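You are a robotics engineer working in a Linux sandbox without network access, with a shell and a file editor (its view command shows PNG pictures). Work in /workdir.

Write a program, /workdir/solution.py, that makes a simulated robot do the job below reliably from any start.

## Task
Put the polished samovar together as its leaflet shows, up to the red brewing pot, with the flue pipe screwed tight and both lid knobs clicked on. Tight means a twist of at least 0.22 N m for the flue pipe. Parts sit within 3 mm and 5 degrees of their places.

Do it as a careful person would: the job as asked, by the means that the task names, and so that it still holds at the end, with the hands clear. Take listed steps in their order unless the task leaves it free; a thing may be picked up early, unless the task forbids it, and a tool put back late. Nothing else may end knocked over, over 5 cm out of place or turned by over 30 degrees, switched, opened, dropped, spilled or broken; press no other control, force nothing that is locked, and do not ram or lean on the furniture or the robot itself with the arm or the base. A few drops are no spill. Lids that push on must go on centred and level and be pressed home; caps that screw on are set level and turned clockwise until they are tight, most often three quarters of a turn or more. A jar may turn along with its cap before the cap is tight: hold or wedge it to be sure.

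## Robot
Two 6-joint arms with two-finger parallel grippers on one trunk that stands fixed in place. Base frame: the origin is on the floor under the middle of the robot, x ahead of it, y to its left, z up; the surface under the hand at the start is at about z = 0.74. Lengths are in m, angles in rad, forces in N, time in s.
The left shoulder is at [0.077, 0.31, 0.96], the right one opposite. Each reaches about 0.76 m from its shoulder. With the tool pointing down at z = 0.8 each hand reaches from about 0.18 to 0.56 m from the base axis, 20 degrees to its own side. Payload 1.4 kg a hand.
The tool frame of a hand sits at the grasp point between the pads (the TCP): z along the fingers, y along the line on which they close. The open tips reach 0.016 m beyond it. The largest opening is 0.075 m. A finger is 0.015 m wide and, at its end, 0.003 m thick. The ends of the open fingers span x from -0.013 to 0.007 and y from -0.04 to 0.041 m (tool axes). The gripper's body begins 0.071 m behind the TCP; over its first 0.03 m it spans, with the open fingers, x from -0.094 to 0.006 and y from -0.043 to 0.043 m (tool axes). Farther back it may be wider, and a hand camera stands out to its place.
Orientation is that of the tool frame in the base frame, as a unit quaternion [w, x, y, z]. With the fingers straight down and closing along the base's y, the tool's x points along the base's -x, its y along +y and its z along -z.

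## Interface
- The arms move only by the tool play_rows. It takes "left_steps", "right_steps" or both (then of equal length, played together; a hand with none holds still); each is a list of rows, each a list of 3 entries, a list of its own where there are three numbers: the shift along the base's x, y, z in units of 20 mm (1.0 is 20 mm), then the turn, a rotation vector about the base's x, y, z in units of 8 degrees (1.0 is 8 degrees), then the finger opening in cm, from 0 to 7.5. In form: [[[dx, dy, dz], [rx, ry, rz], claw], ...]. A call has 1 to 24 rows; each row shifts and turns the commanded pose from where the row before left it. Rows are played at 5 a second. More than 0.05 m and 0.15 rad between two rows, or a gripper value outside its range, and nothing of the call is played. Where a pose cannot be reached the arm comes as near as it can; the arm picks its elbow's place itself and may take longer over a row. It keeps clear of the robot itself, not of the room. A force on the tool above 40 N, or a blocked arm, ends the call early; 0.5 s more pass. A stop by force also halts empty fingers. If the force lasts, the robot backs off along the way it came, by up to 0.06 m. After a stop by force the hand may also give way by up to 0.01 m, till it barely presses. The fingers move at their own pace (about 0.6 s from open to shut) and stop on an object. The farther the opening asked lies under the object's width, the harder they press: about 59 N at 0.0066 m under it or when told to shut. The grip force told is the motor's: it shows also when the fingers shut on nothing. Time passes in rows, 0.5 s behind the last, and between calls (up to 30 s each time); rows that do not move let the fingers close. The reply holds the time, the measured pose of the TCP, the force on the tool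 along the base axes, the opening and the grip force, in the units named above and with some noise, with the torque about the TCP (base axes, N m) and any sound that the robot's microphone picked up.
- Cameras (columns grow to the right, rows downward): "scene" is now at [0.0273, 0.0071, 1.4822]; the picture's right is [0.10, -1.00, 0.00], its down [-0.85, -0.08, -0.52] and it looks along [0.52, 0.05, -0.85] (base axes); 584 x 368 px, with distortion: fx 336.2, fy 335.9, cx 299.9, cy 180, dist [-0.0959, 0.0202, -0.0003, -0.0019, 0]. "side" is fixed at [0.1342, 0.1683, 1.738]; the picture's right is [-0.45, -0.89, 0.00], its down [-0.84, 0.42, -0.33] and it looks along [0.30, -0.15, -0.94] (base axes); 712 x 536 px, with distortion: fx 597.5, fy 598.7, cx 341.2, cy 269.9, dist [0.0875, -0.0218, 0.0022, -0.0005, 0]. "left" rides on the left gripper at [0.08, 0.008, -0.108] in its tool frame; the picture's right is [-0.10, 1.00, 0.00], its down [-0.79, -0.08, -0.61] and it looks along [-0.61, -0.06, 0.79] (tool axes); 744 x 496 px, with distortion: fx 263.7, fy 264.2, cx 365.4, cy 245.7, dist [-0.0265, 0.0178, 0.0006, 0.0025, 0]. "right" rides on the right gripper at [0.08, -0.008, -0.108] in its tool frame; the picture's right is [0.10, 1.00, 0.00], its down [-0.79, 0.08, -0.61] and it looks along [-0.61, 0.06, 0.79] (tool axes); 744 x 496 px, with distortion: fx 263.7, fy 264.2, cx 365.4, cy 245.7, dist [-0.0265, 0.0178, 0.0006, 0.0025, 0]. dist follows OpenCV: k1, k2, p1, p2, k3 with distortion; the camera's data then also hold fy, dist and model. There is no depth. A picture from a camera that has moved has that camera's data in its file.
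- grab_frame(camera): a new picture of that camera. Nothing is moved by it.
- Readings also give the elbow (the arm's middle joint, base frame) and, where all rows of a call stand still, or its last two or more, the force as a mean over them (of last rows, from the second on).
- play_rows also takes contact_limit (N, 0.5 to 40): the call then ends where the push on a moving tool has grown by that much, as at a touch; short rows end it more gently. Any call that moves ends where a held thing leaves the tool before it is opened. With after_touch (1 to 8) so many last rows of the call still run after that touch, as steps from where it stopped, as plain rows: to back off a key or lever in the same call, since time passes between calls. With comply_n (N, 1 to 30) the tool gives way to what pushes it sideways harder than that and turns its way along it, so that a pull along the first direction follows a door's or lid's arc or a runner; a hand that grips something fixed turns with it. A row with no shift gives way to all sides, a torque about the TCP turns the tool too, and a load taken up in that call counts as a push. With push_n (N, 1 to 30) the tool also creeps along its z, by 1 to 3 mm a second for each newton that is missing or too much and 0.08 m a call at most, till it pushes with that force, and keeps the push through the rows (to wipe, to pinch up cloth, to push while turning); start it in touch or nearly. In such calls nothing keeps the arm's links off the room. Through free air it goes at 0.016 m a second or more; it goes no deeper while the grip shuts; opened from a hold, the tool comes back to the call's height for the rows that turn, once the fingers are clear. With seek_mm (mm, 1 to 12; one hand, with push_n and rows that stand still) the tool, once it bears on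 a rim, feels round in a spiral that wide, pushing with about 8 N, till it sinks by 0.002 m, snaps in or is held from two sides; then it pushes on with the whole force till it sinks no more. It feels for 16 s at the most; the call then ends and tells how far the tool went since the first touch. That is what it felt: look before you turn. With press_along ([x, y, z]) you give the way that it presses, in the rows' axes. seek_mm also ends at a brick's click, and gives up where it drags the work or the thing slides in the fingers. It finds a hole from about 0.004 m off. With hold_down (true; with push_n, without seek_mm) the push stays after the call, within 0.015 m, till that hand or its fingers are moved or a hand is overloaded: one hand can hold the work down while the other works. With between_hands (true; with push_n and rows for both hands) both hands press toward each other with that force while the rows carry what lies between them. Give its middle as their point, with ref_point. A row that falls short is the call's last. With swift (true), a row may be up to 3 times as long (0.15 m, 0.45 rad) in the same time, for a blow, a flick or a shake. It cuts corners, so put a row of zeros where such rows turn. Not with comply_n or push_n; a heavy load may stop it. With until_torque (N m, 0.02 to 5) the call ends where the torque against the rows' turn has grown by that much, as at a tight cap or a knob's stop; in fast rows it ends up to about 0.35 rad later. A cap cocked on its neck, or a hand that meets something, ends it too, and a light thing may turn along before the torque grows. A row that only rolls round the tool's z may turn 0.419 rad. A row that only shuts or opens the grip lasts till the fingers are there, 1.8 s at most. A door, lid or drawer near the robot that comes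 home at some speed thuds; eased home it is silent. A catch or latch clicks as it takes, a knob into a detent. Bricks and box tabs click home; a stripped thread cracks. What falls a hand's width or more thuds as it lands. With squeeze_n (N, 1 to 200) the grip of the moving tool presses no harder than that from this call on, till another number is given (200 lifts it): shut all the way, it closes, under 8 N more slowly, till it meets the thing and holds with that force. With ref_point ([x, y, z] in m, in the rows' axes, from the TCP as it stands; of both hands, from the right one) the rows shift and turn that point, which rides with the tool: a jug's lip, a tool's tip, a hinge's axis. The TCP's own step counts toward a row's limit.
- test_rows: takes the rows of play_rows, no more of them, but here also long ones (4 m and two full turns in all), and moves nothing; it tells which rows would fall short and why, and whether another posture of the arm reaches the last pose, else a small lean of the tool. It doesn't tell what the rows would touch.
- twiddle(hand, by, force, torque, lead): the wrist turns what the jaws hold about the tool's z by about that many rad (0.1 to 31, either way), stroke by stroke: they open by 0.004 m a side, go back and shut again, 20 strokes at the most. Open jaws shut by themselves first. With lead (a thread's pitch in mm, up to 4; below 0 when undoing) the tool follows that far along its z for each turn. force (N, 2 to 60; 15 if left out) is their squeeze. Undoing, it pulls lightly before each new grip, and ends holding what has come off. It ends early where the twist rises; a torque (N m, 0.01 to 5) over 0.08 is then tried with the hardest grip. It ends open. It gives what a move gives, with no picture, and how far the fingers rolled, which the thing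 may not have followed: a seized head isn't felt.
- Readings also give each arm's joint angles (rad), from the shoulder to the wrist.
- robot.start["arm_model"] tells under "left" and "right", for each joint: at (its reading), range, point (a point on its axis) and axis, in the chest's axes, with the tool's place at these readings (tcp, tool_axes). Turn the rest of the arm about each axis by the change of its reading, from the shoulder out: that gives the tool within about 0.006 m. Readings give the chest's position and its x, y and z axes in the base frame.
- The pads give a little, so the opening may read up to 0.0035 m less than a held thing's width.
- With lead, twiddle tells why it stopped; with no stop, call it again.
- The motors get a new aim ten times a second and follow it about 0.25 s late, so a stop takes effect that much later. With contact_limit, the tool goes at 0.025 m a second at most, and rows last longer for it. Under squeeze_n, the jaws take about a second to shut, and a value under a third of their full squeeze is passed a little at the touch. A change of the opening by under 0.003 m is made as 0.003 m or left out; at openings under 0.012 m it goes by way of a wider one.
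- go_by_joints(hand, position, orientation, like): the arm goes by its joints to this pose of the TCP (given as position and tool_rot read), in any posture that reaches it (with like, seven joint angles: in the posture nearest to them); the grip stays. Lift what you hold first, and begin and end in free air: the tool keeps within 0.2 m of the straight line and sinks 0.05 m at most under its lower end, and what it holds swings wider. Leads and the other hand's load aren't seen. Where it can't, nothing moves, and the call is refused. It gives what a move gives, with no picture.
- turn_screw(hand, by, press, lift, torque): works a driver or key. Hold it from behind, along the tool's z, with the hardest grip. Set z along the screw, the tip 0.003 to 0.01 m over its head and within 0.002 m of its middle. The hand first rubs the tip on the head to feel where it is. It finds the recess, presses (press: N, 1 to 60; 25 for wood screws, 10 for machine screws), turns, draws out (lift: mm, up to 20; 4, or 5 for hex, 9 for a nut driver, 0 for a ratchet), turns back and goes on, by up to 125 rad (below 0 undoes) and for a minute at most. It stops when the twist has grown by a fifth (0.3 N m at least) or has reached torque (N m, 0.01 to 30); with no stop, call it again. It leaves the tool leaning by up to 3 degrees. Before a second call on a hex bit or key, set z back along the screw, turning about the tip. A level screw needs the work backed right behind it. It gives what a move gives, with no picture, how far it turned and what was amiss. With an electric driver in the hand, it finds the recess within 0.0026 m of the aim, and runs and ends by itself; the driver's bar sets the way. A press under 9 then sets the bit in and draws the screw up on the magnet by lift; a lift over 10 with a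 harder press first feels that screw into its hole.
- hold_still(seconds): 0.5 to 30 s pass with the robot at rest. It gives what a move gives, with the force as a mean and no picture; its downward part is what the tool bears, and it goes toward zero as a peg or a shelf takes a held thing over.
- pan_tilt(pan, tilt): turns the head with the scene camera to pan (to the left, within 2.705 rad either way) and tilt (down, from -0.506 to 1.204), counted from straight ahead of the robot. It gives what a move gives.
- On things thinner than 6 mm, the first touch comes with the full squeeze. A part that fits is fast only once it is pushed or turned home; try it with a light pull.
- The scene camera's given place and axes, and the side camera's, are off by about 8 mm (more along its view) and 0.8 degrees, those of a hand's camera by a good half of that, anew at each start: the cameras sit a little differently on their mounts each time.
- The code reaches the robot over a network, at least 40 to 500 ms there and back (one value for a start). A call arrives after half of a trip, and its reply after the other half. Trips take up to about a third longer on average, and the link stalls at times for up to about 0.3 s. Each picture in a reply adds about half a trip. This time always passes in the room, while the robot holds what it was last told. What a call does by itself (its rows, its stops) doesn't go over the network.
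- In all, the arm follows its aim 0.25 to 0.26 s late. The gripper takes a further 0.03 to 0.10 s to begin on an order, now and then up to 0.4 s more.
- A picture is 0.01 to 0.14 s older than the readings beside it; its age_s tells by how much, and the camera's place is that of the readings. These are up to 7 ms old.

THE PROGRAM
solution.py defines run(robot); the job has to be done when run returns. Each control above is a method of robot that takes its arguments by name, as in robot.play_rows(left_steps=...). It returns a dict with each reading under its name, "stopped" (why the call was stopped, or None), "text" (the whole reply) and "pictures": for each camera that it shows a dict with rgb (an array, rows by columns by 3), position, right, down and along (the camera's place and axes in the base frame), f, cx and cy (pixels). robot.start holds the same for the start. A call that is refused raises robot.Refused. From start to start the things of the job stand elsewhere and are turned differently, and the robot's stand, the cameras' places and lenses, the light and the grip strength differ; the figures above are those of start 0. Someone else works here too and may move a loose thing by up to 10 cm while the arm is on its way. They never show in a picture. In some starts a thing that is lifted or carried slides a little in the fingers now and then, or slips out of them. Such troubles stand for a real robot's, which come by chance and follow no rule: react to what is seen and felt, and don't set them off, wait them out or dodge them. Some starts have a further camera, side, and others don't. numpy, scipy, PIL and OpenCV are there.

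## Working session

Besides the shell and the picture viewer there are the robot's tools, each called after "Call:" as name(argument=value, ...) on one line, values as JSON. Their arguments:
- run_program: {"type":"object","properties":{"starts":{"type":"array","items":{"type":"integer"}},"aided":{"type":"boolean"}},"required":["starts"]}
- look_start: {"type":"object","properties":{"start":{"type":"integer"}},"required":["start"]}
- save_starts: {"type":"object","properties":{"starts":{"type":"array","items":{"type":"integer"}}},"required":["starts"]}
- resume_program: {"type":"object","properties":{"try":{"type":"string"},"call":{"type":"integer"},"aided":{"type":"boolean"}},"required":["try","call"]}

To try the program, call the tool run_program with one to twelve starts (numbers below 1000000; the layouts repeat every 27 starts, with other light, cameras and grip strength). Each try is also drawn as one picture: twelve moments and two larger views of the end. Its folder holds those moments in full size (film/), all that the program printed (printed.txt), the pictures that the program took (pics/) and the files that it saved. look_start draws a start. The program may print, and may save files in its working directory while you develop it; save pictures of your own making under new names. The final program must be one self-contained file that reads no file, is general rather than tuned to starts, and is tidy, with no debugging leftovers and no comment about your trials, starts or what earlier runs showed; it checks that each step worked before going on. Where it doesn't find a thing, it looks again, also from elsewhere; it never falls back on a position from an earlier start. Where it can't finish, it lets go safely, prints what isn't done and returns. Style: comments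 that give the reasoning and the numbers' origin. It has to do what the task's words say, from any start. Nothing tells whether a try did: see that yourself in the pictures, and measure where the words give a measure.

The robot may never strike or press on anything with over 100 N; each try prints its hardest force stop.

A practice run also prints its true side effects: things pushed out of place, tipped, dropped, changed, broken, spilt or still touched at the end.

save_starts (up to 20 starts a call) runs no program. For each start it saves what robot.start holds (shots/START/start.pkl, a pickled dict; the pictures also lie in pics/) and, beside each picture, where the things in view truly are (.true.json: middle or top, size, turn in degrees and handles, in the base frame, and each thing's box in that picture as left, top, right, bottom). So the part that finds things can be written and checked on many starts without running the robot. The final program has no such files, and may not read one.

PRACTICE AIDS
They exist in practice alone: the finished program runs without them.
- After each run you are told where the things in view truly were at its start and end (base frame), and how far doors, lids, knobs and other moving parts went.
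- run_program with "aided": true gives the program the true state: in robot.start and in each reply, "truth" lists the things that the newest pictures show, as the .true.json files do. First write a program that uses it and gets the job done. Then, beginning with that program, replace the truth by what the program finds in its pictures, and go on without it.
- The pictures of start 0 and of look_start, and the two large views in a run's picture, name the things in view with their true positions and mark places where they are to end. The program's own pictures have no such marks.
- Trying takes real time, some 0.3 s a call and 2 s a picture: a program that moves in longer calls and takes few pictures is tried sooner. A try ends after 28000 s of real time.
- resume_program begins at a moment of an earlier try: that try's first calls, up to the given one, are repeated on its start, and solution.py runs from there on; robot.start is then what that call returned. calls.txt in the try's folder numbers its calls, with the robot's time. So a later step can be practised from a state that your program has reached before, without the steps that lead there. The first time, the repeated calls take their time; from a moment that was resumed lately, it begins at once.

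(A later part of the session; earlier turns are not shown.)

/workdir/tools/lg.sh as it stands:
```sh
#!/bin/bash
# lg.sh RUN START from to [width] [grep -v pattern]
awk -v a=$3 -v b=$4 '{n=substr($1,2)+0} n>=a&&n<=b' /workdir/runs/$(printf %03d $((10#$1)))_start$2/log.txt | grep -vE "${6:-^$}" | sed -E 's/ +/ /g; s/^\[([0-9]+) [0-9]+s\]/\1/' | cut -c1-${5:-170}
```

Call:
run_program(starts=[23,35,40,41,42,43,44,45,46,47,48,49], aided=true)

```text
start 23: the program ran to its end; ended at 1214 s after 856 calls; force stops 0; side effects: none; picture: runs/027_start23/film.png
truly, at the start (base frame, m): samovar foot middle [0.47, 0.116, 0.776], turned -78.0 degrees; vent ring middle [0.552, 0.384, 0.752], turned -116.0 degrees; samovar urn middle [0.352, 0.34, 0.796], turned -155.0 degrees; tap key middle [0.601, -0.253, 0.767], turned -152.0 degrees; samovar handle middle [0.555, -0.119, 0.757], turned -90.0 degrees; samovar handle middle [0.555, -0.179, 0.757], turned -90.0 degrees; samovar lid middle [0.438, -0.036, 0.753], turned -93.0 degrees; samovar crown middle [0.313, 0.107, 0.754], turned 179.0 degrees; red brewing pot middle [0.312, -0.216, 0.769], turned -12.0 degrees; brewing pot lid middle [0.723, -0.139, 0.754], turned -179.0 degrees; flue pipe middle [0.605, 0.172, 0.757], turned -81.0 degrees; lid knob middle [0.555, 0.28, 0.749], turned -35.0 degrees; lid knob middle [0.297, 0.18, 0.749], turned 43.0 degrees; polishing holder middle [0.555, -0.118, 0.753], turned -90.0 degrees
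truly, at the end (base frame, m): samovar foot middle [0.333, -0.002, 0.776], turned -103.0 degrees; vent ring middle [0.332, -0.001, 0.782], turned -145.0 degrees; samovar urn middle [0.312, -0.022, 0.843], turned -44.0 degrees; tap key middle [0.274, -0.063, 0.841], turned -45.0 degrees; samovar handle middle [0.391, -0.057, 0.877], turned -44.0 degrees; samovar handle middle [0.275, 0.055, 0.877], turned -44.0 degrees; samovar lid middle [0.332, -0.002, 0.906], turned -45.0 degrees; samovar crown middle [0.333, -0.001, 0.933], turned -163.0 degrees; red brewing pot middle [0.333, -0.002, 0.97], turned -46.0 degrees; brewing pot lid middle [0.333, -0.002, 1.006], turned -147.0 degrees; flue pipe middle [0.333, -0.002, 0.866], turned 153.0 degrees; lid knob middle [0.363, -0.033, 0.916], turned 1.0 degrees; lid knob middle [0.301, 0.029, 0.916], turned 30.0 degrees; large gear middle [0.315, 0.705, 0.764], turned -90.0 degrees; gear cover middle [0.425, 0.67, 0.754], turned -90.0 degrees
OK 1.7 cpu 99 ['21:the flue pipe is not where it should be', '28:the flue pipe is not where it should be', '35:the flue pipe is not where it should be', '621:the lid knob has slipped out']

start 35: the program ran to its end; ended at 1235 s after 908 calls; force stops 0; side effects: sv knob1 is still touched; picture: runs/027_start35/film.png
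truly, at the start (base frame, m): samovar foot middle [0.487, 0.033, 0.776], turned -98.0 degrees; vent ring middle [0.321, 0.168, 0.752], turned -15.0 degrees; samovar urn middle [0.513, 0.348, 0.796], turned 21.0 degrees; tap key middle [0.511, -0.319, 0.767], turned -130.0 degrees; samovar handle middle [0.591, -0.179, 0.757], turned -66.0 degrees; samovar handle middle [0.615, -0.234, 0.757], turned -66.0 degrees; samovar lid middle [0.44, -0.115, 0.753], turned -90.0 degrees; samovar crown middle [0.302, -0.162, 0.754], turned -135.0 degrees; red brewing pot middle [0.297, -0.299, 0.769], turned 170.0 degrees; brewing pot lid middle [0.442, -0.279, 0.754], turned 53.0 degrees; flue pipe middle [0.321, 0.307, 0.757], turned -67.0 degrees; lid knob middle [0.556, 0.192, 0.749], turned -125.0 degrees; lid knob middle [0.466, 0.158, 0.749], turned -24.0 degrees; large gear middle [0.315, 0.655, 0.764], turned -90.0 degrees; gear cover middle [0.425, 0.62, 0.754], turned -90.0 degrees; paddle beater middle [0.555, 0.55, 0.809], turned -90.0 degrees
truly, at the end (base frame, m): samovar foot middle [0.342, 0.024, 0.776], turned -101.0 degrees; vent ring middle [0.342, 0.024, 0.782], turned -25.0 degrees; samovar urn middle [0.324, 0.002, 0.843], turned -40.0 degrees; tap key middle [0.288, -0.043, 0.841], turned -38.0 degrees; samovar handle middle [0.405, -0.026, 0.877], turned -40.0 degrees; samovar handle middle [0.28, 0.077, 0.877], turned -40.0 degrees; samovar lid middle [0.342, 0.024, 0.906], turned -42.0 degrees; samovar crown middle [0.302, -0.162, 0.754], turned -135.0 degrees; red brewing pot middle [0.297, -0.299, 0.769], turned 170.0 degrees; brewing pot lid middle [0.442, -0.279, 0.754], turned 53.0 degrees; flue pipe middle [0.342, 0.024, 0.866], turned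 -82.0 degrees; lid knob middle [0.377, -0.006, 0.973], turned 136.0 degrees; lid knob middle [0.309, 0.054, 0.916], turned 138.0 degrees; polishing holder middle [0.589, -0.181, 0.753], turned -67.0 degrees; samovar leaflet middle [0.789, 0.021, 0.873], turned -95.0 degrees
CHECK knob:57.0mm,0d,t91 crown:261.2mm,0d,t0 pot:383.1mm,-150d,t0 cap:406.6mm,0d,t0 cpu 140 ['500:the lid knob has slipped out', '600:the lid knob has slipped out', '750:the lid knob does not go in', '846:the lid knob does not go in', '892:the left hand does not get to its place', '896:no hand can take the lid knob to its place']

start 40: the program ran to its end; ended at 807 s after 561 calls; force stops 0; side effects: none; picture: runs/027_start40/film.png
truly, at the start (base frame, m): samovar foot middle [0.455, 0.041, 0.776], turned -31.0 degrees; vent ring middle [0.334, 0.179, 0.752], turned -144.0 degrees; samovar urn middle [0.524, 0.298, 0.796], turned -60.0 degrees; tap key middle [0.656, -0.108, 0.767], turned 102.0 degrees; samovar handle middle [0.577, -0.226, 0.757], turned -86.0 degrees; samovar handle middle [0.581, -0.286, 0.757], turned -86.0 degrees; samovar lid middle [0.413, -0.167, 0.753], turned -103.0 degrees; samovar crown middle [0.364, -0.35, 0.754], turned -13.0 degrees; red brewing pot middle [0.589, -0.382, 0.769], turned -7.0 degrees; brewing pot lid middle [0.62, -0.048, 0.754], turned -85.0 degrees; flue pipe middle [0.619, 0.063, 0.757], turned -19.0 degrees; lid knob middle [0.309, -0.206, 0.749], turned 11.0 degrees; lid knob middle [0.34, 0.07, 0.749], turned 147.0 degrees; polishing holder middle [0.576, -0.225, 0.753], turned -86.0 degrees
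truly, at the end (base frame, m): samovar foot middle [0.345, 0.03, 0.776], turned -44.0 degrees; vent ring middle [0.344, 0.03, 0.782], turned 180.0 degrees; samovar urn middle [0.325, 0.009, 0.843], turned -43.0 degrees; tap key middle [0.635, -0.093, 0.747], turned -11.0 degrees; samovar handle middle [0.404, -0.025, 0.877], turned -43.0 degrees; samovar handle middle [0.286, 0.086, 0.877], turned -43.0 degrees; samovar lid middle [0.413, -0.167, 0.753], turned -103.0 degrees; samovar crown middle [0.364, -0.35, 0.754], turned -13.0 degrees; red brewing pot middle [0.589, -0.382, 0.769], turned -7.0 degrees; brewing pot lid middle [0.62, -0.047, 0.754], turned -85.0 degrees; flue pipe middle [0.345, 0.03, 0.866], turned -14.0 degrees; lid knob middle [0.309, -0.206, 0.749], turned 11.0 degrees; lid knob middle [0.385, 0.301, 0.749], turned 174.0 degrees; large gear middle [0.365, 0.605, 0.764], turned -90.0 degrees; gear cover middle [0.475, 0.57, 0.754], turned -90.0 degrees
CHECK key:366.1mm,32d,t100 lid:258.5mm,-60d,t0 knob:273.8mm,0d,t0 knob:302.0mm,0d,t0 crown:420.5mm,0d,t0 pot:519.3mm,36d,t0 cap:380.9mm,0d,t0 cpu 65 ['123:the vent ring does not sit right', '524:the tap key has slipped out', '541:no hand can get at the tap key', '544:no hand can get at the tap key', '547:no hand can get at the tap key', '550:no hand can get at the tap key']

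start 41: the program ran to its end; ended at 654 s after 333 calls; force stops 0; side effects: none; picture: runs/027_start41/film.png
truly, at the start (base frame, m): samovar foot middle [0.457, 0.195, 0.776], turned -90.0 degrees; vent ring middle [0.281, 0.394, 0.752], turned 146.0 degrees; samovar urn middle [0.448, 0.4, 0.796], turned 91.0 degrees; tap key middle [0.656, -0.064, 0.767], turned -167.0 degrees; samovar handle middle [0.555, -0.069, 0.757], turned -90.0 degrees; samovar handle middle [0.555, -0.129, 0.757], turned -90.0 degrees; samovar lid middle [0.44, -0.015, 0.753], turned -90.0 degrees; samovar crown middle [0.302, -0.021, 0.754], turned 162.0 degrees; red brewing pot middle [0.282, -0.16, 0.769], turned -43.0 degrees; brewing pot lid middle [0.413, -0.145, 0.754], turned 32.0 degrees; flue pipe middle [0.589, 0.239, 0.757], turned 76.0 degrees; lid knob middle [0.434, 0.099, 0.749], turned -177.0 degrees; lid knob middle [0.324, 0.084, 0.749], turned 172.0 degrees; polishing holder middle [0.555, -0.068, 0.753], turned -90.0 degrees; samovar leaflet middle [0.751, 0.219, 0.873], turned -91.0 degrees
truly, at the end (base frame, m): samovar foot middle [0.329, 0.08, 0.776], turned -95.0 degrees; vent ring middle [0.329, 0.08, 0.782], turned 95.0 degrees; samovar urn middle [0.313, 0.056, 0.843], turned -35.0 degrees; tap key middle [0.656, -0.064, 0.767], turned -167.0 degrees; samovar handle middle [0.555, -0.069, 0.757], turned -90.0 degrees; samovar handle middle [0.555, -0.129, 0.757], turned -90.0 degrees; samovar lid middle [0.266, 0.494, 0.753], turned 0.0 degrees; samovar crown middle [0.384, 0.219, 0.754], turned -139.0 degrees; red brewing pot middle [0.282, -0.16, 0.769], turned -43.0 degrees; brewing pot lid middle [0.413, -0.145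, 0.754], turned 32.0 degrees; flue pipe middle [0.589, 0.239, 0.757], turned 76.0 degrees; lid knob middle [0.563, 0.086, 0.749], turned -124.0 degrees; lid knob middle [0.326, -0.056, 0.749], turned -120.0 degrees; large gear middle [0.315, 0.755, 0.764], turned -90.0 degrees; gear cover middle [0.425, 0.72, 0.754], turned -90.0 degrees
CHECK pipe:323.7mm,0d,t90 key:390.5mm,48d,t0 handle:224.5mm,0d,t14 handle:371.6mm,0d,t14 lid:445.8mm,35d,t0 knob:204.2mm,0d,t90 knob:234.5mm,0d,t90 crown:2 cpu 75 ['63:the lid knob has slipped out', '257:the lid knob has slipped out', '312:no hand can get at the flue pipe', '316:no hand can get at the flue pipe', '319:no hand can get at the flue pipe', '321:no hand can get at the flue pipe']

start 42: the program ran to its end; ended at 1718 s after 1290 calls; force stops 0; side effects: sv knob1 is still touched; picture: runs/027_start42/film.png
truly, at the start (base frame, m): samovar foot middle [0.492, 0.221, 0.776], turned -84.0 degrees; vent ring middle [0.352, 0.363, 0.752], turned -68.0 degrees; samovar urn middle [0.534, 0.485, 0.796], turned 138.0 degrees; tap key middle [0.331, 0.225, 0.767], turned 98.0 degrees; samovar handle middle [0.6, 0.011, 0.757], turned -74.0 degrees; samovar handle middle [0.617, -0.046, 0.757], turned -74.0 degrees; samovar lid middle [0.449, 0.016, 0.753], turned 169.0 degrees; samovar crown middle [0.486, -0.184, 0.754], turned -140.0 degrees; red brewing pot middle [0.36, -0.123, 0.769], turned 5.0 degrees; brewing pot lid middle [0.599, -0.19, 0.754], turned -114.0 degrees; flue pipe middle [0.643, 0.256, 0.757], turned 113.0 degrees; lid knob middle [0.38, 0.268, 0.749], turned -16.0 degrees; lid knob middle [0.632, 0.16, 0.749], turned 31.0 degrees; polishing holder middle [0.6, 0.012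, 0.753], turned -74.0 degrees
truly, at the end (base frame, m): samovar foot middle [0.344, 0.026, 0.776], turned -135.0 degrees; vent ring middle [0.344, 0.025, 0.782], turned -37.0 degrees; samovar urn middle [0.324, 0.045, 0.843], turned -135.0 degrees; tap key middle [0.284, 0.086, 0.841], turned 44.0 degrees; samovar handle middle [0.287, -0.033, 0.877], turned 45.0 degrees; samovar handle middle [0.401, 0.082, 0.877], turned -135.0 degrees; samovar lid middle [0.343, 0.025, 0.906], turned -136.0 degrees; samovar crown middle [0.486, -0.184, 0.754], turned -140.0 degrees; red brewing pot middle [0.36, -0.123, 0.769], turned 5.0 degrees; brewing pot lid middle [0.599, -0.19, 0.754], turned -114.0 degrees; flue pipe middle [0.344, 0.026, 0.866], turned 123.0 degrees; lid knob middle [0.379, 0.059, 0.924], turned -82.0 degrees; lid knob middle [0.632, 0.16, 0.749], turned 31.0 degrees; polishing holder middle [0.599, 0.015, 0.753], turned -74.0 degrees; samovar leaflet middle [0.803, 0.116, 0.873], turned -88.0 degrees
CHECK knob:92.4mm,0d,t75 knob:9.1mm,0d,t75 crown:310.3mm,0d,t0 pot:250.7mm,140d,t0 cap:418.6mm,0d,t0 cpu 139 ['129:the vent ring does not sit right', '529:the left hand does not get to its place', '591:the lid knob has slipped out', '735:the lid knob does not go in', '842:the lid knob does not go in', '943:the lid knob does not go in']

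start 43: the program ran to its end; ended at 1254 s after 819 calls; force stops 0; side effects: none; picture: runs/027_start43/film.png
truly, at the start (base frame, m): samovar foot middle [0.449, 0.169, 0.776], turned 51.0 degrees; vent ring middle [0.284, 0.232, 0.752], turned -32.0 degrees; samovar urn middle [0.453, 0.482, 0.796], turned -151.0 degrees; tap key middle [0.532, -0.246, 0.767], turned 180.0 degrees; samovar handle middle [0.555, -0.069, 0.757], turned -90.0 degrees; samovar handle middle [0.555, -0.129, 0.757], turned -90.0 degrees; samovar lid middle [0.435, -0.06, 0.753], turned -90.0 degrees; samovar crown middle [0.29, 0.004, 0.754], turned 148.0 degrees; red brewing pot middle [0.329, -0.202, 0.769], turned 174.0 degrees; brewing pot lid middle [0.477, -0.192, 0.754], turned 21.0 degrees; flue pipe middle [0.602, 0.075, 0.757], turned 90.0 degrees; lid knob middle [0.304, 0.163, 0.749], turned 169.0 degrees; lid knob middle [0.582, 0.181, 0.749], turned 170.0 degrees; polishing holder middle [0.555, -0.068, 0.753], turned -90.0 degrees
truly, at the end (base frame, m): samovar foot middle [0.339, 0.033, 0.776], turned 14.0 degrees; vent ring middle [0.339, 0.034, 0.782], turned -142.0 degrees; samovar urn middle [0.317, 0.015, 0.843], turned -49.0 degrees; tap key middle [0.274, -0.023, 0.841], turned 131.0 degrees; samovar handle middle [0.393, -0.027, 0.877], turned -49.0 degrees; samovar handle middle [0.285, 0.095, 0.877], turned -49.0 degrees; samovar lid middle [0.339, 0.034, 0.906], turned -48.0 degrees; samovar crown middle [0.339, 0.034, 0.933], turned 140.0 degrees; red brewing pot middle [0.339, 0.035, 0.97], turned -49.0 degrees; brewing pot lid middle [0.34, 0.035, 1.006], turned 45.0 degrees; flue pipe middle [0.339, 0.033,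 0.866], turned 102.0 degrees; lid knob middle [0.31, 0.066, 0.916], turned 87.0 degrees; lid knob middle [0.369, 0.001, 0.916], turned -105.0 degrees; large gear middle [0.315, 0.755, 0.764], turned -90.0 degrees; gear cover middle [0.425, 0.72, 0.754], turned -90.0 degrees
OK 2.2 cpu 91 ['124:the brewing pot lid has been moved', '632:the lid knob has slipped out']

start 44: the program ran to its end; ended at 1315 s after 688 calls; force stops 0; side effects: none; picture: runs/027_start44/film.png
truly, at the start (base frame, m): samovar foot middle [0.481, 0.158, 0.776], turned -76.0 degrees; vent ring middle [0.238, 0.313, 0.752], turned 18.0 degrees; samovar urn middle [0.45, 0.482, 0.796], turned 75.0 degrees; tap key middle [0.61, 0.187, 0.767], turned 94.0 degrees; samovar handle middle [0.555, -0.036, 0.757], turned -104.0 degrees; samovar handle middle [0.541, -0.095, 0.757], turned -104.0 degrees; samovar lid middle [0.412, -0.005, 0.753], turned -90.0 degrees; samovar crown middle [0.266, -0.012, 0.754], turned 108.0 degrees; red brewing pot middle [0.335, -0.183, 0.769], turned -134.0 degrees; brewing pot lid middle [0.628, -0.19, 0.754], turned -79.0 degrees; flue pipe middle [0.337, 0.161, 0.757], turned -53.0 degrees; lid knob middle [0.383, 0.319, 0.749], turned -115.0 degrees; lid knob middle [0.583, 0.232, 0.749], turned 2.0 degrees; polishing holder middle [0.556, -0.036, 0.753], turned -104.0 degrees
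truly, at the end (base frame, m): samovar foot middle [0.337, 0.011, 0.776], turned -103.0 degrees; vent ring middle [0.336, 0.011, 0.782], turned 21.0 degrees; samovar urn middle [0.317, -0.01, 0.843], turned -43.0 degrees; tap key middle [0.597, 0.21, 0.747], turned -5.0 degrees; samovar handle middle [0.276, 0.065, 0.877], turned -42.0 degrees; samovar handle middle [0.394, -0.045, 0.877], turned -43.0 degrees; samovar lid middle [0.334, 0.226, 0.753], turned 30.0 degrees; samovar crown middle [0.28, 0.543, 0.754], turned -132.0 degrees; red brewing pot middle [0.335, -0.183, 0.769], turned -134.0 degrees; brewing pot lid middle [0.628, -0.19, 0.754], turned -79.0 degrees; flue pipe middle [0.337, 0.011, 0.866], turned 77.0 degrees; lid knob middle [0.383, 0.319, 0.749], turned -115.0 degrees; lid knob middle [0.579, 0.235, 0.749], turned 2.0 degrees; large gear middle [0.315, 0.755, 0.764], turned -90.0 degrees; gear cover middle [0.425, 0.72, 0.754], turned -90.0 degrees
CHECK key:423.0mm,38d,t100 lid:263.9mm,73d,t0 knob:369.4mm,0d,t0 knob:333.6mm,0d,t0 crown:564.2mm,0d,t0 pot:279.4mm,-91d,t0 cap:434.3mm,0d,t0 cpu 77 ['28:the flue pipe is not where it should be', '297:the left hand does not get to its place', '316:the left hand does not get to its place', '332:the left hand does not get to its place', '335:stopped in row 7 (left hand): the held thing', '651:the tap key has slipped out']

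start 45: the program ran to its end; ended at 317 s after 129 calls; force stops 0; side effects: none; picture: runs/027_start45/film.png
truly, at the start (base frame, m): samovar foot middle [0.271, 0.283, 0.776], turned -27.0 degrees; vent ring middle [0.519, 0.233, 0.752], turned -58.0 degrees; samovar urn middle [0.471, 0.428, 0.796], turned 178.0 degrees; tap key middle [0.514, 0.001, 0.767], turned -58.0 degrees; samovar handle middle [0.53, -0.097, 0.757], turned -91.0 degrees; samovar handle middle [0.529, -0.157, 0.757], turned -91.0 degrees; samovar lid middle [0.406, -0.041, 0.753], turned -87.0 degrees; samovar crown middle [0.253, -0.004, 0.754], turned -129.0 degrees; red brewing pot middle [0.251, -0.162, 0.769], turned 160.0 degrees; brewing pot lid middle [0.422, -0.194, 0.754], turned -153.0 degrees; flue pipe middle [0.361, 0.081, 0.757], turned 0.0 degrees; lid knob middle [0.182, -0.006, 0.749], turned -118.0 degrees; lid knob middle [0.435, 0.127, 0.749], turned 23.0 degrees; polishing holder middle [0.53, -0.096, 0.753], turned -91.0 degrees
truly, at the end (base frame, m): samovar foot middle [0.271, 0.283, 0.776], turned -27.0 degrees; vent ring middle [0.519, 0.233, 0.752], turned -58.0 degrees; samovar urn middle [0.471, 0.428, 0.796], turned 178.0 degrees; tap key middle [0.514, 0.001, 0.767], turned -58.0 degrees; samovar handle middle [0.53, -0.097, 0.757], turned -91.0 degrees; samovar handle middle [0.529, -0.157, 0.757], turned -91.0 degrees; samovar lid middle [0.279, 0.488, 0.753], turned 90.0 degrees; samovar crown middle [0.253, -0.004, 0.754], turned -129.0 degrees; red brewing pot middle [0.251, -0.162, 0.769], turned 160.0 degrees; brewing pot lid middle [0.422, -0.194, 0.754], turned -153.0 degrees; flue pipe middle [0.393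, 0.037, 0.757], turned 124.0 degrees; lid knob middle [0.182, -0.006, 0.749], turned -118.0 degrees; lid knob middle [0.435, 0.127, 0.749], turned 23.0 degrees; large gear middle [0.265, 0.755, 0.764], turned -90.0 degrees; gear cover middle [0.375, 0.72, 0.754], turned -90.0 degrees; paddle beater middle [0.505, 0.65, 0.809], turned -90.0 degrees
CHECK ring:254.8mm,0d,t0 urn:235.2mm,0d,t0 pipe:295.4mm,0d,t90 key:445.5mm,-56d,t0 handle:525.9mm,0d,t14 handle:434.0mm,0d,t14 lid:255.9mm,-88d,t0 knob:309 cpu 40 ['76:the flue pipe has been moved', '83:the flue pipe is not where it should be', '90:the flue pipe is not where it should be', '97:the flue pipe is not where it should be', '104:the flue pipe is not where it should be', '111:the flue pipe is not where it should be']

start 46: the program ran to its end; ended at 1463 s after 1045 calls; force stops 0; side effects: none; picture: runs/027_start46/film.png
truly, at the start (base frame, m): samovar foot middle [0.497, 0.113, 0.776], turned -86.0 degrees; vent ring middle [0.336, 0.121, 0.752], turned -171.0 degrees; samovar urn middle [0.501, 0.344, 0.796], turned 5.0 degrees; tap key middle [0.598, 0.011, 0.767], turned -88.0 degrees; samovar handle middle [0.629, -0.119, 0.757], turned -93.0 degrees; samovar handle middle [0.626, -0.178, 0.757], turned -93.0 degrees; samovar lid middle [0.495, -0.073, 0.753], turned -92.0 degrees; samovar crown middle [0.341, -0.076, 0.754], turned 130.0 degrees; red brewing pot middle [0.372, -0.206, 0.769], turned 83.0 degrees; brewing pot lid middle [0.489, -0.247, 0.754], turned -83.0 degrees; flue pipe middle [0.614, 0.125, 0.757], turned 94.0 degrees; lid knob middle [0.371, 0.043, 0.749], turned 177.0 degrees; lid knob middle [0.664, 0.054, 0.749], turned 59.0 degrees; polishing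 holder middle [0.629, -0.118, 0.753], turned -93.0 degrees
truly, at the end (base frame, m): samovar foot middle [0.339, 0.026, 0.776], turned -106.0 degrees; vent ring middle [0.339, 0.026, 0.782], turned 174.0 degrees; samovar urn middle [0.317, 0.006, 0.843], turned -46.0 degrees; tap key middle [0.276, -0.033, 0.841], turned -46.0 degrees; samovar handle middle [0.393, -0.032, 0.877], turned -46.0 degrees; samovar handle middle [0.282, 0.085, 0.877], turned -46.0 degrees; samovar lid middle [0.339, 0.027, 0.906], turned -46.0 degrees; samovar crown middle [0.339, 0.026, 0.933], turned 145.0 degrees; red brewing pot middle [0.338, 0.026, 0.97], turned -46.0 degrees; brewing pot lid middle [0.338, 0.026, 1.006], turned -39.0 degrees; flue pipe middle [0.339, 0.026, 0.866], turned 126.0 degrees; lid knob middle [0.308, 0.058, 0.916], turned 48.0 degrees; lid knob middle [0.369, -0.005, 0.916], turned -163.0 degrees; large gear middle [0.365, 0.705, 0.764], turned -90.0 degrees; gear cover middle [0.475, 0.67, 0.754], turned -90.0 degrees
OK 2.3 cpu 110 ['534:the tap key has slipped out', '629:the tap key does not sit right', '780:the lid knob has slipped out', '852:the lid knob has slipped out']

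start 47: the program ran to its end; ended at 1646 s after 971 calls; force stops 0; side effects: none; picture: runs/027_start47/film.png
truly, at the start (base frame, m): samovar foot middle [0.49, 0.128, 0.776], turned -88.0 degrees; vent ring middle [0.337, 0.392, 0.752], turned 68.0 degrees; samovar urn middle [0.494, 0.456, 0.796], turned -78.0 degrees; tap key middle [0.522, 0.227, 0.767], turned -152.0 degrees; samovar handle middle [0.61, -0.041, 0.757], turned -84.0 degrees; samovar handle middle [0.616, -0.101, 0.757], turned -84.0 degrees; samovar lid middle [0.49, -0.015, 0.753], turned -90.0 degrees; samovar crown middle [0.361, -0.003, 0.754], turned -120.0 degrees; red brewing pot middle [0.441, -0.165, 0.769], turned 49.0 degrees; brewing pot lid middle [0.604, -0.23, 0.754], turned -96.0 degrees; flue pipe middle [0.667, 0.289, 0.757], turned 166.0 degrees; lid knob middle [0.361, 0.311, 0.749], turned -6.0 degrees; lid knob middle [0.346, 0.173, 0.749], turned -7.0 degrees
truly, at the end (base frame, m): samovar foot middle [0.345, 0.029, 0.776], turned -105.0 degrees; vent ring middle [0.346, 0.028, 0.782], turned 8.0 degrees; samovar urn middle [0.326, 0.008, 0.843], turned -45.0 degrees; tap key middle [0.285, -0.033, 0.841], turned 135.0 degrees; samovar handle middle [0.404, -0.028, 0.877], turned -45.0 degrees; samovar handle middle [0.287, 0.084, 0.877], turned -45.0 degrees; samovar lid middle [0.345, 0.029, 0.906], turned -44.0 degrees; samovar crown middle [0.345, 0.029, 0.933], turned -150.0 degrees; red brewing pot middle [0.345, 0.03, 0.97], turned -44.0 degrees; brewing pot lid middle [0.345, 0.03, 1.006], turned -66.0 degrees; flue pipe middle [0.345, 0.029, 0.866], turned 78.0 degrees; lid knob middle [0.377, -0.001, 0.916], turned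 -52.0 degrees; lid knob middle [0.314, 0.06, 0.916], turned -37.0 degrees; large gear middle [0.365, 0.755, 0.764], turned -90.0 degrees
OK 2.4 cpu 98 ['22:the urn is not where it should be', '421:the flue pipe does not get tight', '594:the tap key has slipped out', '670:the tap key does not sit right']

start 48: the program ran to its end; ended at 1287 s after 803 calls; force stops 0; side effects: none; picture: runs/027_start48/film.png
truly, at the start (base frame, m): samovar foot middle [0.524, 0.014, 0.776], turned -19.0 degrees; vent ring middle [0.339, 0.033, 0.752], turned 152.0 degrees; samovar urn middle [0.486, 0.205, 0.796], turned -90.0 degrees; tap key middle [0.713, -0.37, 0.767], turned 103.0 degrees; samovar handle middle [0.642, -0.206, 0.757], turned -85.0 degrees; samovar handle middle [0.647, -0.266, 0.757], turned -85.0 degrees; samovar lid middle [0.481, -0.192, 0.753], turned -103.0 degrees; samovar crown middle [0.36, -0.173, 0.754], turned 3.0 degrees; red brewing pot middle [0.329, -0.343, 0.769], turned 108.0 degrees; brewing pot lid middle [0.437, -0.387, 0.754], turned 101.0 degrees; flue pipe middle [0.601, 0.197, 0.757], turned 74.0 degrees; lid knob middle [0.336, -0.242, 0.749], turned -133.0 degrees; lid knob middle [0.416, 0.073, 0.749], turned -169.0 degrees; polishing holder middle [0.642, -0.205, 0.753], turned -85.0 degrees
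truly, at the end (base frame, m): samovar foot middle [0.347, 0.031, 0.776], turned -51.0 degrees; vent ring middle [0.346, 0.031, 0.782], turned -166.0 degrees; samovar urn middle [0.342, 0.003, 0.843], turned -5.0 degrees; tap key middle [0.338, -0.054, 0.841], turned 178.0 degrees; samovar handle middle [0.425, 0.025, 0.877], turned -5.0 degrees; samovar handle middle [0.264, 0.038, 0.877], turned -5.0 degrees; samovar lid middle [0.346, 0.031, 0.906], turned -5.0 degrees; samovar crown middle [0.346, 0.032, 0.933], turned 28.0 degrees; red brewing pot middle [0.345, 0.032, 0.97], turned -5.0 degrees; brewing pot lid middle [0.345, 0.032, 1.006], turned 172.0 degrees; flue pipe middle [0.347, 0.031, 0.866], turned 114.0 degrees; lid knob middle [0.39, 0.027, 0.916], turned -153.0 degrees; lid knob middle [0.302, 0.035, 0.916], turned -147.0 degrees; large gear middle [0.365, 0.605, 0.764], turned -90.0 degrees; gear cover middle [0.475, 0.57, 0.754], turned -90.0 degrees
CHECK urn:2.6mm,0d,t0 handle:2.9mm,0d,t28 foot:0.0mm,14d,t0 cpu 92 ['86:the lid knob has slipped out']

start 49: the program ran to its end; ended at 1054 s after 634 calls; force stops 0; side effects: none; picture: runs/027_start49/film.png
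truly, at the start (base frame, m): samovar foot middle [0.507, 0.097, 0.776], turned 45.0 degrees; vent ring middle [0.281, 0.335, 0.752], turned -84.0 degrees; samovar urn middle [0.429, 0.312, 0.796], turned -93.0 degrees; tap key middle [0.467, -0.289, 0.767], turned -164.0 degrees; samovar handle middle [0.554, -0.117, 0.757], turned -88.0 degrees; samovar handle middle [0.556, -0.177, 0.757], turned -88.0 degrees; samovar lid middle [0.44, -0.065, 0.753], turned -90.0 degrees; samovar crown middle [0.279, -0.087, 0.754], turned 179.0 degrees; red brewing pot middle [0.293, -0.199, 0.769], turned 28.0 degrees; brewing pot lid middle [0.303, -0.005, 0.754], turned 161.0 degrees; flue pipe middle [0.586, 0.274, 0.757], turned -89.0 degrees; lid knob middle [0.343, 0.181, 0.749], turned 102.0 degrees; lid knob middle [0.33, 0.09, 0.749], turned 6.0 degrees; polishing holder middle [0.554, -0.116, 0.753], turned -88.0 degrees
truly, at the end (base frame, m): samovar foot middle [0.346, 0.045, 0.776], turned 20.0 degrees; vent ring middle [0.346, 0.046, 0.782], turned -125.0 degrees; samovar urn middle [0.327, 0.024, 0.843], turned -40.0 degrees; tap key middle [0.29, -0.02, 0.841], turned -39.0 degrees; samovar handle middle [0.408, -0.005, 0.877], turned -40.0 degrees; samovar handle middle [0.283, 0.098, 0.877], turned -40.0 degrees; samovar lid middle [0.346, 0.045, 0.906], turned 139.0 degrees; samovar crown middle [0.279, -0.087, 0.754], turned 179.0 degrees; red brewing pot middle [0.293, -0.199, 0.769], turned 28.0 degrees; brewing pot lid middle [0.356, 0.45, 0.754], turned -110.0 degrees; flue pipe middle [0.346, 0.045, 0.866], turned -41.0 degrees; lid knob middle [0.325, 0.117, 0.749], turned 133.0 degrees; lid knob middle [0.386, -0.25, 0.749], turned -28.0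 degrees; large gear middle [0.315, 0.705, 0.764], turned -90.0 degrees; gear cover middle [0.425, 0.67, 0.754], turned -90.0 degrees
CHECK knob:202.3mm,0d,t0 knob:173.1mm,0d,t0 crown:232.3mm,0d,t0 pot:320.5mm,68d,t0 cap:477.1mm,0d,t0 cpu 134 ['78:the lid knob has slipped out', '600:the lid knob has slipped out', '615:no hand can get at the lid knob', '618:no hand can get at the lid knob', '621:no hand can get at the lid knob', '624:no hand can get at the lid knob']
```

```bash
cd /workdir
tools/lg.sh 027 45 76 92 330 "glide\|way\|TRUNK"; tools/lg.sh 027 23 19 42 250 "glide\|way\|TRUNK\|VIEW"
```

```text
76 look l pipe8 foot80 crow77 ring73 | pipe q15 d0.0,0.0 [303.1 87.5 756.8] t90.1 true [393. 37.] [733. 781.] t90 y124.0
76 PRINT Trying again: the flue pipe has been moved
78 glide l err [-0.4 0.8 -0.9] z 863.5 [-0.1, -0.5, -0.7] 
79 look s hold77 pot75 foot78 crow76 key72 ring70 hand60 hand67 cap83
79 way l 1 [ 1.3 -0.1 1.8 1.2 0. 0. ]
81 look s urn70 hold77 pot74 foot79 lid79 crow76 key73 ring71 hand60 hand67 cap83 knob82 pipe4 | FIND pipe [397.6 46.9 757. ]
81 TRUNK [ 2.6 -14.7 -0.1 0. 0. -0.4]
81 VIEW pipe right d 0.22 el 24 apart [] cpu 0.0
81 way r 1 [ 0.5 0.5 2.1 -0. -0. 0.1]
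83 look r hold74 cap68 | pipe q24 d0.0,0.0 [449.3 91.1 757. ] t90.0 true [393. 37.] [733. 781.] t90 y124.0
83 PRINT Trying again: the flue pipe is not where it should be
85 glide r err [-1.8 0. -0.3] z 858.8 [0.4, -0.1, -1.7] 
86 look s urn70 hold73 pot74 foot79 lid79 crow76 key72 ring70 knob82
86 way r 1 [-1.3 -0.1 1.8 1.2 -0. -0. ]
88 look s urn70 hold77 pot75 foot79 lid79 crow76 key72 ring69 hand61 hand67 cap83 knob82 | FIND pipe [397.1 47.2 757. ]
88 TRUNK [ 2.6 -15. -0.1 0. 0. -0.5]
88 VIEW pipe right d 0.22 el 36 apart [] cpu 0.0
88 way r 1 [ 0.8 0.4 2. 0.1 -0. 0.1]
90 look r crow73 hold70 | pipe q20 d0.0,0.0 [448.7 91.6 757. ] t90.0 true [393. 37.] [733. 781.] t90 y124.0
90 PRINT Trying again: the flue pipe is not where it should be
92 glide r err [-0.6 -0.5 -1.4] z 899.0 [-0.2, 0.4, -2.8] 
19 way l 1 [-0.1 1.1 1. 0.6 -0.1 0.7]
21 look l knob36 hold61 hand52 | knob q69 d0.4,0.0 [550.3 284.5 740. ] t0.0 true [555. 280.] [740. 759.] t0 y-35.0 | pipe q22 d0.0,0.0 [594.7 108.9 756.9] t90.0 true [605. 172.] [740. 774.] t90 y-81.0
21 PRINT Trying again: the flue pipe is not where it should be
23 glide l err [-0.6 -0.4 -3.8] z 870.9 [-5.2, 1.0, -1.1] 
24 look s urn61 hold75 pot73 foot77 lid72 crow77 key68 hand56 hand57 ring67 cap74 knob83 knob81
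24 way l 1 [ 1.3 -0.1 1.8 1.2 0. 0. ]
26 look s urn63 hold75 pot72 foot77 lid72 crow77 key68 hand56 hand58 ring65 cap74 knob83 knob81 | FIND pipe [589.9 176.3 757. ]
26 TRUNK [-10.7 4. -1.3 -0. 0. -0.1]
26 VIEW pipe left d 0.22 el 36 apart [] cpu 0.0
26 way l 1 [-0.1 1.1 0.9 0.6 -0.1 0.7]
28 look l knob63 hold65 | pipe q29 d0.0,0.0 [591.6 108.4 757. ] t90.0 true [605. 172.] [740. 774.] t90 y-81.0
28 PRINT Trying again: the flue pipe is not where it should be
30 glide l err [ 0.2 -0.5 -1.6] z 872.3 [-0.7, 0.0, -2.0] 
31 look s urn62 hold75 pot73 foot77 lid72 crow76 key68 hand56 hand53 ring68 cap74 knob83 knob81
31 way l 1 [ 1.3 -0.1 1.8 1.2 0. 0. ]
33 look s urn62 hold76 pot72 foot77 lid72 crow77 key68 hand56 hand57 ring69 cap75 knob82 knob81 | FIND pipe [589.6 175.8 757. ]
33 TRUNK [-11.1 4. -1.6 -0. 0. -0.1]
33 VIEW pipe left d 0.22 el 36 apart [] cpu 0.0
33 way l 1 [-0.1 1.1 0.9 0.6 -0.1 0.7]
35 look l knob63 hold68 | pipe q29 d0.0,0.0 [591.2 107.8 757. ] t90.0 true [605. 172.] [740. 774.] t90 y-81.0
35 PRINT Trying again: the flue pipe is not where it should be
37 glide l err [-1.5 -0.7 -4.3] z 872.4 [9.4, -1.5, -1.0] 
38 look s urn61 hold75 pot73 foot77 lid72 crow76 key69 hand57 hand56 ring68 cap75 knob83 knob81
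38 way l 1 [ 1.3 -0.1 1.8 1.2 0. 0. ]
40 look s urn62 hold75 pot74 foot77 lid72 crow77 key69 hand57 hand56 ring67 cap76 knob83 knob81 | FIND pipe [590. 176.1 757. ]
40 TRUNK [-11.3 4. -1.8 -0. 0. -0. ]
40 VIEW pipe left d 0.22 el 36 apart [] cpu 0.0
40 way l 1 [-0.1 0.9 1.1 0.6 -0.1 0.3]
42 look l knob77 cap66 | pipe q32 d0.0,0.0 [591.2 108.1 757. ] t90.0 true [605. 172.] [740. 774.] t90 y-81.0 | TURN pipe lead 10.8 yaw -84
42 VIEW pipe right d 0.22 el 24 apart [88] cpu 0.0
42 way l 1 [ 1.3 -0.1 1.8 1.2 0. 0. ]
```

```bash
cd /workdir && export OMP_NUM_THREADS=1 && python tools/snap.py "27.45:81:pipe 27.45:83:pipe 27.45:90:pipe 27.23:21:pipe" && sed -n '/def placed/,$p' src/f_world.py && sed -n '/^class Outline/,$p' src/e_picture.py | head -5; grep -n "^class\|^def\|^[A-Z_, ]* = " src/e_picture.py src/f_world.py
```

```text
src/e_picture.py:6:LOOKS, LOOKS_SPREAD = np.array([
src/e_picture.py:20:class Picture:
src/e_picture.py:82:def on_level(eye, rays, z):
src/e_picture.py:86:def sampled(image, pixels):
src/e_picture.py:92:class Patch:
src/e_picture.py:121:class Outline:
src/e_picture.py:194:def matched(offsets, weights, expected, blur):
src/f_world.py:7:def spread(shift_mm, turn_deg):
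src/f_world.py:12:class Body:
src/f_world.py:40:class Linkage(Body):
src/f_world.py:44:    PLAY = np.array([0.07, 0.08, 0.08, 0.12, 0.12, 0.2]) * DEG
src/f_world.py:45:    BACKLASH = 0.15 * DEG  # of the first joint, either way; gravity takes up that of the others
src/f_world.py:120:FITS, CHANCE = 0.45, 0.3
src/f_world.py:124:class World:
src/f_world.py:149:        T = inverse(base.pose()) @ body.pose()
src/f_world.py:153:        H = self.relation(base, body)[1]
src/f_world.py:159:        F = np.eye(len(self.cov))
src/f_world.py:166:        A = adjoint(inverse(by))
src/f_world.py:173:        A = np.eye(6) if about is None else adjoint(inverse(body.pose()) @ about)
src/f_world.py:184:        A = adjoint(inverse(about) @ body.pose())
src/f_world.py:185:        H = A @ self.relation(base, body)[1]
src/f_world.py:251:        A = (np.array(moves[:6]) - moves[6]).T / 1e-5
src/f_world.py:259:        J = (outline or self.outline(picture, body)).jacobian
src/f_world.py:267:            J = np.column_stack([outline.jacobian, outline.normals, outline.outward])
src/f_world.py:268:            H = self.relation(camera, body)[1]Traceback (most recent call last):
  File "/workdir/tools/snap.py", line 46, in <module>
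    mont([overlay(snaps(r)[int(c)],k,size,*a[1:]) for r,c,k in sel],min(len(sel),1600//size),'/workdir/tmp/a.png',sys.argv[1].split())
          ~~~~~~~^^^^^^^^^^^^^^^^^^^^^^^^^^^^^^^^
  File "/workdir/tools/snap.py", line 35, in overlay
    t=min((t for t in F['things'] if t[0]==kind),key=lambda t:length(t[1][:3,3]-(F['cam'] if sg>0 else F['tool'])[:3,3]))
ValueError: min() iterable argument is empty
```

View /workdir/tmp/a.png

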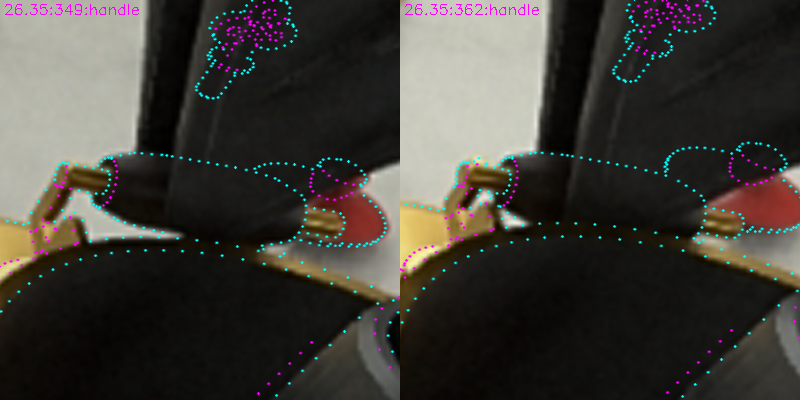

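```bash
cd /workdir && export OMP_NUM_THREADS=1 && python tools/snap.py "27.45:83:pipe 27.45:90:pipe 27.23:21:pipe 27.23:42:pipe"; sed -n '/def placed/,$p' src/f_world.py; sed -n '121,$p' src/e_picture.py
```

```text
    def placed(self, camera, first=None):
        """Every shape that `camera` may see, with its pose."""
        bodies = [first, self.trunk] + [thing for thing in self.things if thing.found]
        return ([(body.shape, body.pose()) for body in dict.fromkeys(bodies) if body]
                + [item for arm in self.arms for item in arm.shapes(stalk=camera is not arm.camera)])

    def outline(self, picture, body):
        return Outline(picture, picture.camera.pose(), self.placed(picture.camera, body))

    def in_plain_view(self, picture, body):
        """Whether most of `body` should show."""
        camera = picture.camera.pose()
        rays = apply(body.pose(), body.shape.coarse_skin) - camera[:3, 3]
        free = cast(camera[:3, 3], unit(rays), self.placed(picture.camera, body)[1:])[0] > length(rays)
        return (free & picture.holds(picture.project(rays @ camera[:3, :3]))).mean() > 0.5

    def state(self):
        return self.cov.copy(), [(body.parent, body.local) for body in self.bodies]

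    def restore(self, state):
        self.cov = state[0].copy()
        for body, (parent, local) in zip(self.bodies, state[1]):
            body.parent, body.local = parent, local
        for arm in self.arms:
            arm.correct(0)

    def trials(self, pictures, body, guesses):
        """Fits `body` to some pictures once for each of `guesses`, and gives the outcomes, the best first.
        A guess changes what is assumed beforehand, and returns by how much better its fit has to be."""
        before, trials = self.state(), []
        for guess in guesses:
            handicap = guess()
            qualities, counts = np.array([self._fit(picture, body) for picture in pictures]).T
            if counts.any():
                quality = np.average(qualities, weights=np.sqrt(counts))
                trials.append(Trial((quality - handicap - CHANCE) * counts.sum(), quality, body.pose(), self.state()))
            self.restore(before)
        return sorted(trials, key=lambda trial: -trial.evidence)

    def sight(self, pictures, body, guesses=(lambda: 0,)):
        """Corrects the estimate by the best of the trials, if that fits. Gives its quality,
        or None if too little of the body is in view to tell."""
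        for best in self.trials(pictures, body, guesses):
            if best.quality > FITS:
                self.restore(best.state)
            return best.quality

    def _fit(self, picture, body):
        """The quality of the fit to one picture, and how much it counts."""
        camera, outline = picture.camera, self.outline(picture, body)
        if len(outline.pixels) < 12:
            return 0, 0
        seen_as, H = self.relation(camera, body)
        prior, total = H @ self.cov @ H.T + 1e-12 * np.eye(6), np.zeros(len(self.cov))

        # Far from its expected place, a body is first looked for as a whole.
        middle = outline.local.mean(0)
        moves = [picture.project(apply(nudged(seen_as, 1e-5 * e), middle)) for e in np.eye(7, 6)]
        A = (np.array(moves[:6]) - moves[6]).T / 1e-5
        left = prior
        if np.trace(A @ prior @ A.T) > 2 ** 2:
            weight = np.linalg.inv(A @ prior @ A.T + 0.3 * np.eye(2))
            total = self.cov @ H.T @ A.T @ weight @ outline.best_shift(picture, A @ prior @ A.T)
            left = prior - prior @ A.T @ weight @ A @ prior
            self.correct(total)
            outline = None
        J = (outline or self.outline(picture, body)).jacobian
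        blur = np.clip(1.5 * np.sqrt(np.sum(J @ left * J) / max(len(J), 1)), 1.4, 5)

        while blur > 0.5:
            outline = outline or self.outline(picture, body)
            if len(outline.pixels) < 12:
                return 0, 0
            # Three more unknowns take up what all edges share: a shift and a swelling, in pixels.
            J = np.column_stack([outline.jacobian, outline.normals, outline.outward])
            H = self.relation(camera, body)[1]
            stiff = np.diag(np.r_[np.zeros(6), 1 / 0.15 ** 2, 1 / 0.15 ** 2, 1 / 0.2 ** 2])
            stiff[:6, :6] = np.linalg.inv(H @ self.cov @ H.T + 1e-12 * np.eye(6))
            offsets, weights = outline.candidates(picture, 2.5 * blur + 1.5)
            now = fit = np.r_[H @ total, 0, 0, 0]
            # Edges are good to about 0.45 px, the shapes to 0.2 mm, and errors are alike over some 12 px.
            variance = (0.45 ** 2 + np.square(0.2 * MM * length(J[:, :3]))) * 12 / outline.spacing
            for tolerance in np.repeat([blur, max(0.7 * blur, 0.6)], 4):
                found, sure = matched(offsets, weights, J @ (fit - now), tolerance)
                w = sure * np.where(outline.signed, 1, 0.4) / variance
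                information = stiff + J.T * w @ J
                fit = np.linalg.solve(information, J.T @ (w * (found + J @ now)))
            gain = self.cov @ H.T @ stiff[:6, :6]
            self.correct(gain @ fit[:6] - total)
            total = gain @ fit[:6]
            telling = np.where(outline.signed, 1, 0.25)
            blur, outline = blur / 2, None
        odd = fit[:6] @ stiff[:6, :6] @ fit[:6]
        learnt = np.linalg.inv(stiff[:6, :6]) - np.linalg.inv(information)[:6, :6]
        self.shrink(gain @ learnt @ gain.T)
        return np.average(sure, weights=telling) * ramp(odd, 90, 40), telling.sum()


class Outline:
    """The edge points that the first of the `placed` shapes should show in a picture."""

    def __init__(self, picture, camera, placed):
        shape, T = placed[0]
        seen_as = inverse(camera) @ T
        pixel = length(apply(seen_as, shape.centre)) / picture.focal[0]
        self.spacing = np.clip(shape.radius / pixel / 20, 1.5, 3.5)
        local, ways = shape.edges(inverse(seen_as)[:3, 3], self.spacing * pixel)
        points = apply(seen_as, local)
        keep = picture.holds(picture.project(points), 4) & (points[:, 2] > 0.02)
        local, points, ways = local[keep], points[keep], ways[keep] @ seen_as[:3, :3].T
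        pixels, depth = picture.project(points), length(points)
        slope = np.stack([picture.project(points + 1e-5 * e) - pixels for e in np.eye(3)], -1) / 1e-5
        normals = unit(np.einsum("nij,nj->ni", slope, ways)[:, ::-1] * [1, -1])
        rate = np.einsum("ni,nij->nj", normals, slope)  # px along the normal for each m of shift

        # Rays through the point and to either side tell whether it shows, and between what.
        aside = 1.3 * rate / (np.square(rate).sum(1, keepdims=True) + 1)
        rays = unit(np.vstack([points, points - aside, points + aside])) @ camera[:3, :3].T
        t, finish, owner = (a.reshape(3, -1) for a in cast(camera[:3, 3], rays, placed))
        own = owner[1:] == 0
        covered = (t[0] < depth - 1.2 * MM) | (~own & (t[1:] < depth - 2 * MM)).any(0)
        keep = ~covered & own.any(0)

        self.local, self.pixels, self.normals = local[keep], pixels[keep], normals[keep]
        self.finish = finish[1:, keep]
        self.outward = np.sign(t[2] - t[1])[keep] * (np.abs(t[2] - t[1]) > 3 * MM)[keep]
        rate = rate[keep] @ seen_as[:3, :3]
        self.jacobian = np.hstack([rate, np.cross(self.local, rate)])
        # The mix of the three looks that tells the two sides apart best, scaled to give 1.
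        step = LOOKS[self.finish[1]] - LOOKS[self.finish[0]]
        mix = step / np.square(LOOKS_SPREAD[self.finish]).sum(0)
        power = (mix * step).sum(1)
        self.signed = power > 2.5
        self.mix = self.signed[:, None] * mix / (power[:, None] + 1e-9)

    def evidence(self, step, pick=slice(None)):
        """0 to 1: how much a step in the looks is that of the expected edge, and that of any edge."""
        expected = ramp(np.einsum("nmi,ni->nm", step, self.mix[pick]), 0.1, 0.55)
        return expected, ramp(length(step * [1, 2.5, 2.5]), 0.025, 0.14) * np.where(self.signed[pick, None], 0.3, 1)

    def best_shift(self, picture, spread):
        """The shift in pixels that lays the outline best on the picture; `spread` is its covariance."""
        reach = np.clip(3.5 * np.sqrt(np.diag(spread)), 3, 60)
        stride = np.clip(reach.max() / 20, 1, 2)
        shifts = np.mgrid[-reach[0]:reach[0]:stride, -reach[1]:reach[1]:stride].reshape(2, -1).T
        pick = slice(None, None, len(self.pixels) // 150 + 1)
        pixels, aside = self.pixels[pick, None] + shifts, 2 * self.normals[pick, None]
        found = np.maximum(*self.evidence(sampled(picture.looks, pixels + aside) - sampled(picture.looks, pixels - aside), pick))
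        score = np.average(found, 0, np.where(self.signed[pick], 1, 0.3))
        odd = np.einsum("ni,ij,nj->n", shifts, np.linalg.inv(spread + np.eye(2)), shifts)
        return shifts[np.argmax(score - 0.01 * odd)]

    def candidates(self, picture, reach):
        """Offsets along each normal at which the picture has a fitting edge, and their weights."""
        offsets = np.arange(-int(2 * reach) - 4, int(2 * reach) + 5) / 2
        line = self.pixels[:, None] + offsets[:, None] * self.normals[:, None]
        across = self.normals[:, None, ::-1] * [1, -1]
        plain, looks = (sum(sampled(image, line + k * across) for k in (-1, 0, 1)) / 3
                        for image in (picture.plain, picture.looks))
        # Colour is blurred over some pixels and brightness is not: the one picks, the other places.
        steep = length((plain[:, 2:] - plain[:, :-2]) * [1, 0.8, 0.6])
        left, mid, right = steep[:, 2:-4], steep[:, 3:-3], steep[:, 4:-2]
        wide = self.evidence(looks[:, 8:] - looks[:, :-8])[0]
        narrow = self.evidence(looks[:, 6:-2] - looks[:, 2:-6])[1]
        weight = np.maximum(wide, narrow) * mid / (mid + 0.01 + 0.035 * plain[:, 4:-4, 0])
        weight *= (mid > left) & (mid >= right)
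        exact = offsets[4:-4] + np.clip(0.25 * (right - left) / (2 * mid - left - right + 1e-9), -1, 1)
        best = np.argsort(-weight / (1 + (exact / reach) ** 2), 1)[:, :4]
        return np.take_along_axis(exact, best, 1), np.take_along_axis(weight, best, 1)


def matched(offsets, weights, expected, blur):
    """Each point's likely edge offset, and how sure the match is, at a tolerance of `blur` px."""
    near = weights * np.exp(-0.5 * np.square((offsets - expected[:, None]) / blur))
    total = near.sum(1)
    return (near * offsets).sum(1) / (total + 1e-12), total / (total + 0.15)

Traceback (most recent call last):
  File "/workdir/tools/snap.py", line 46, in <module>
    mont([overlay(snaps(r)[int(c)],k,size,*a[1:]) for r,c,k in sel],min(len(sel),1600//size),'/workdir/tmp/a.png',sys.argv[1].split())
          ~~~~~~~^^^^^^^^^^^^^^^^^^^^^^^^^^^^^^^^
  File "/workdir/tools/snap.py", line 35, in overlay
    t=min((t for t in F['things'] if t[0]==kind),key=lambda t:length(t[1][:3,3]-(F['cam'] if sg>0 else F['tool'])[:3,3]))
ValueError: min() iterable argument is empty
```

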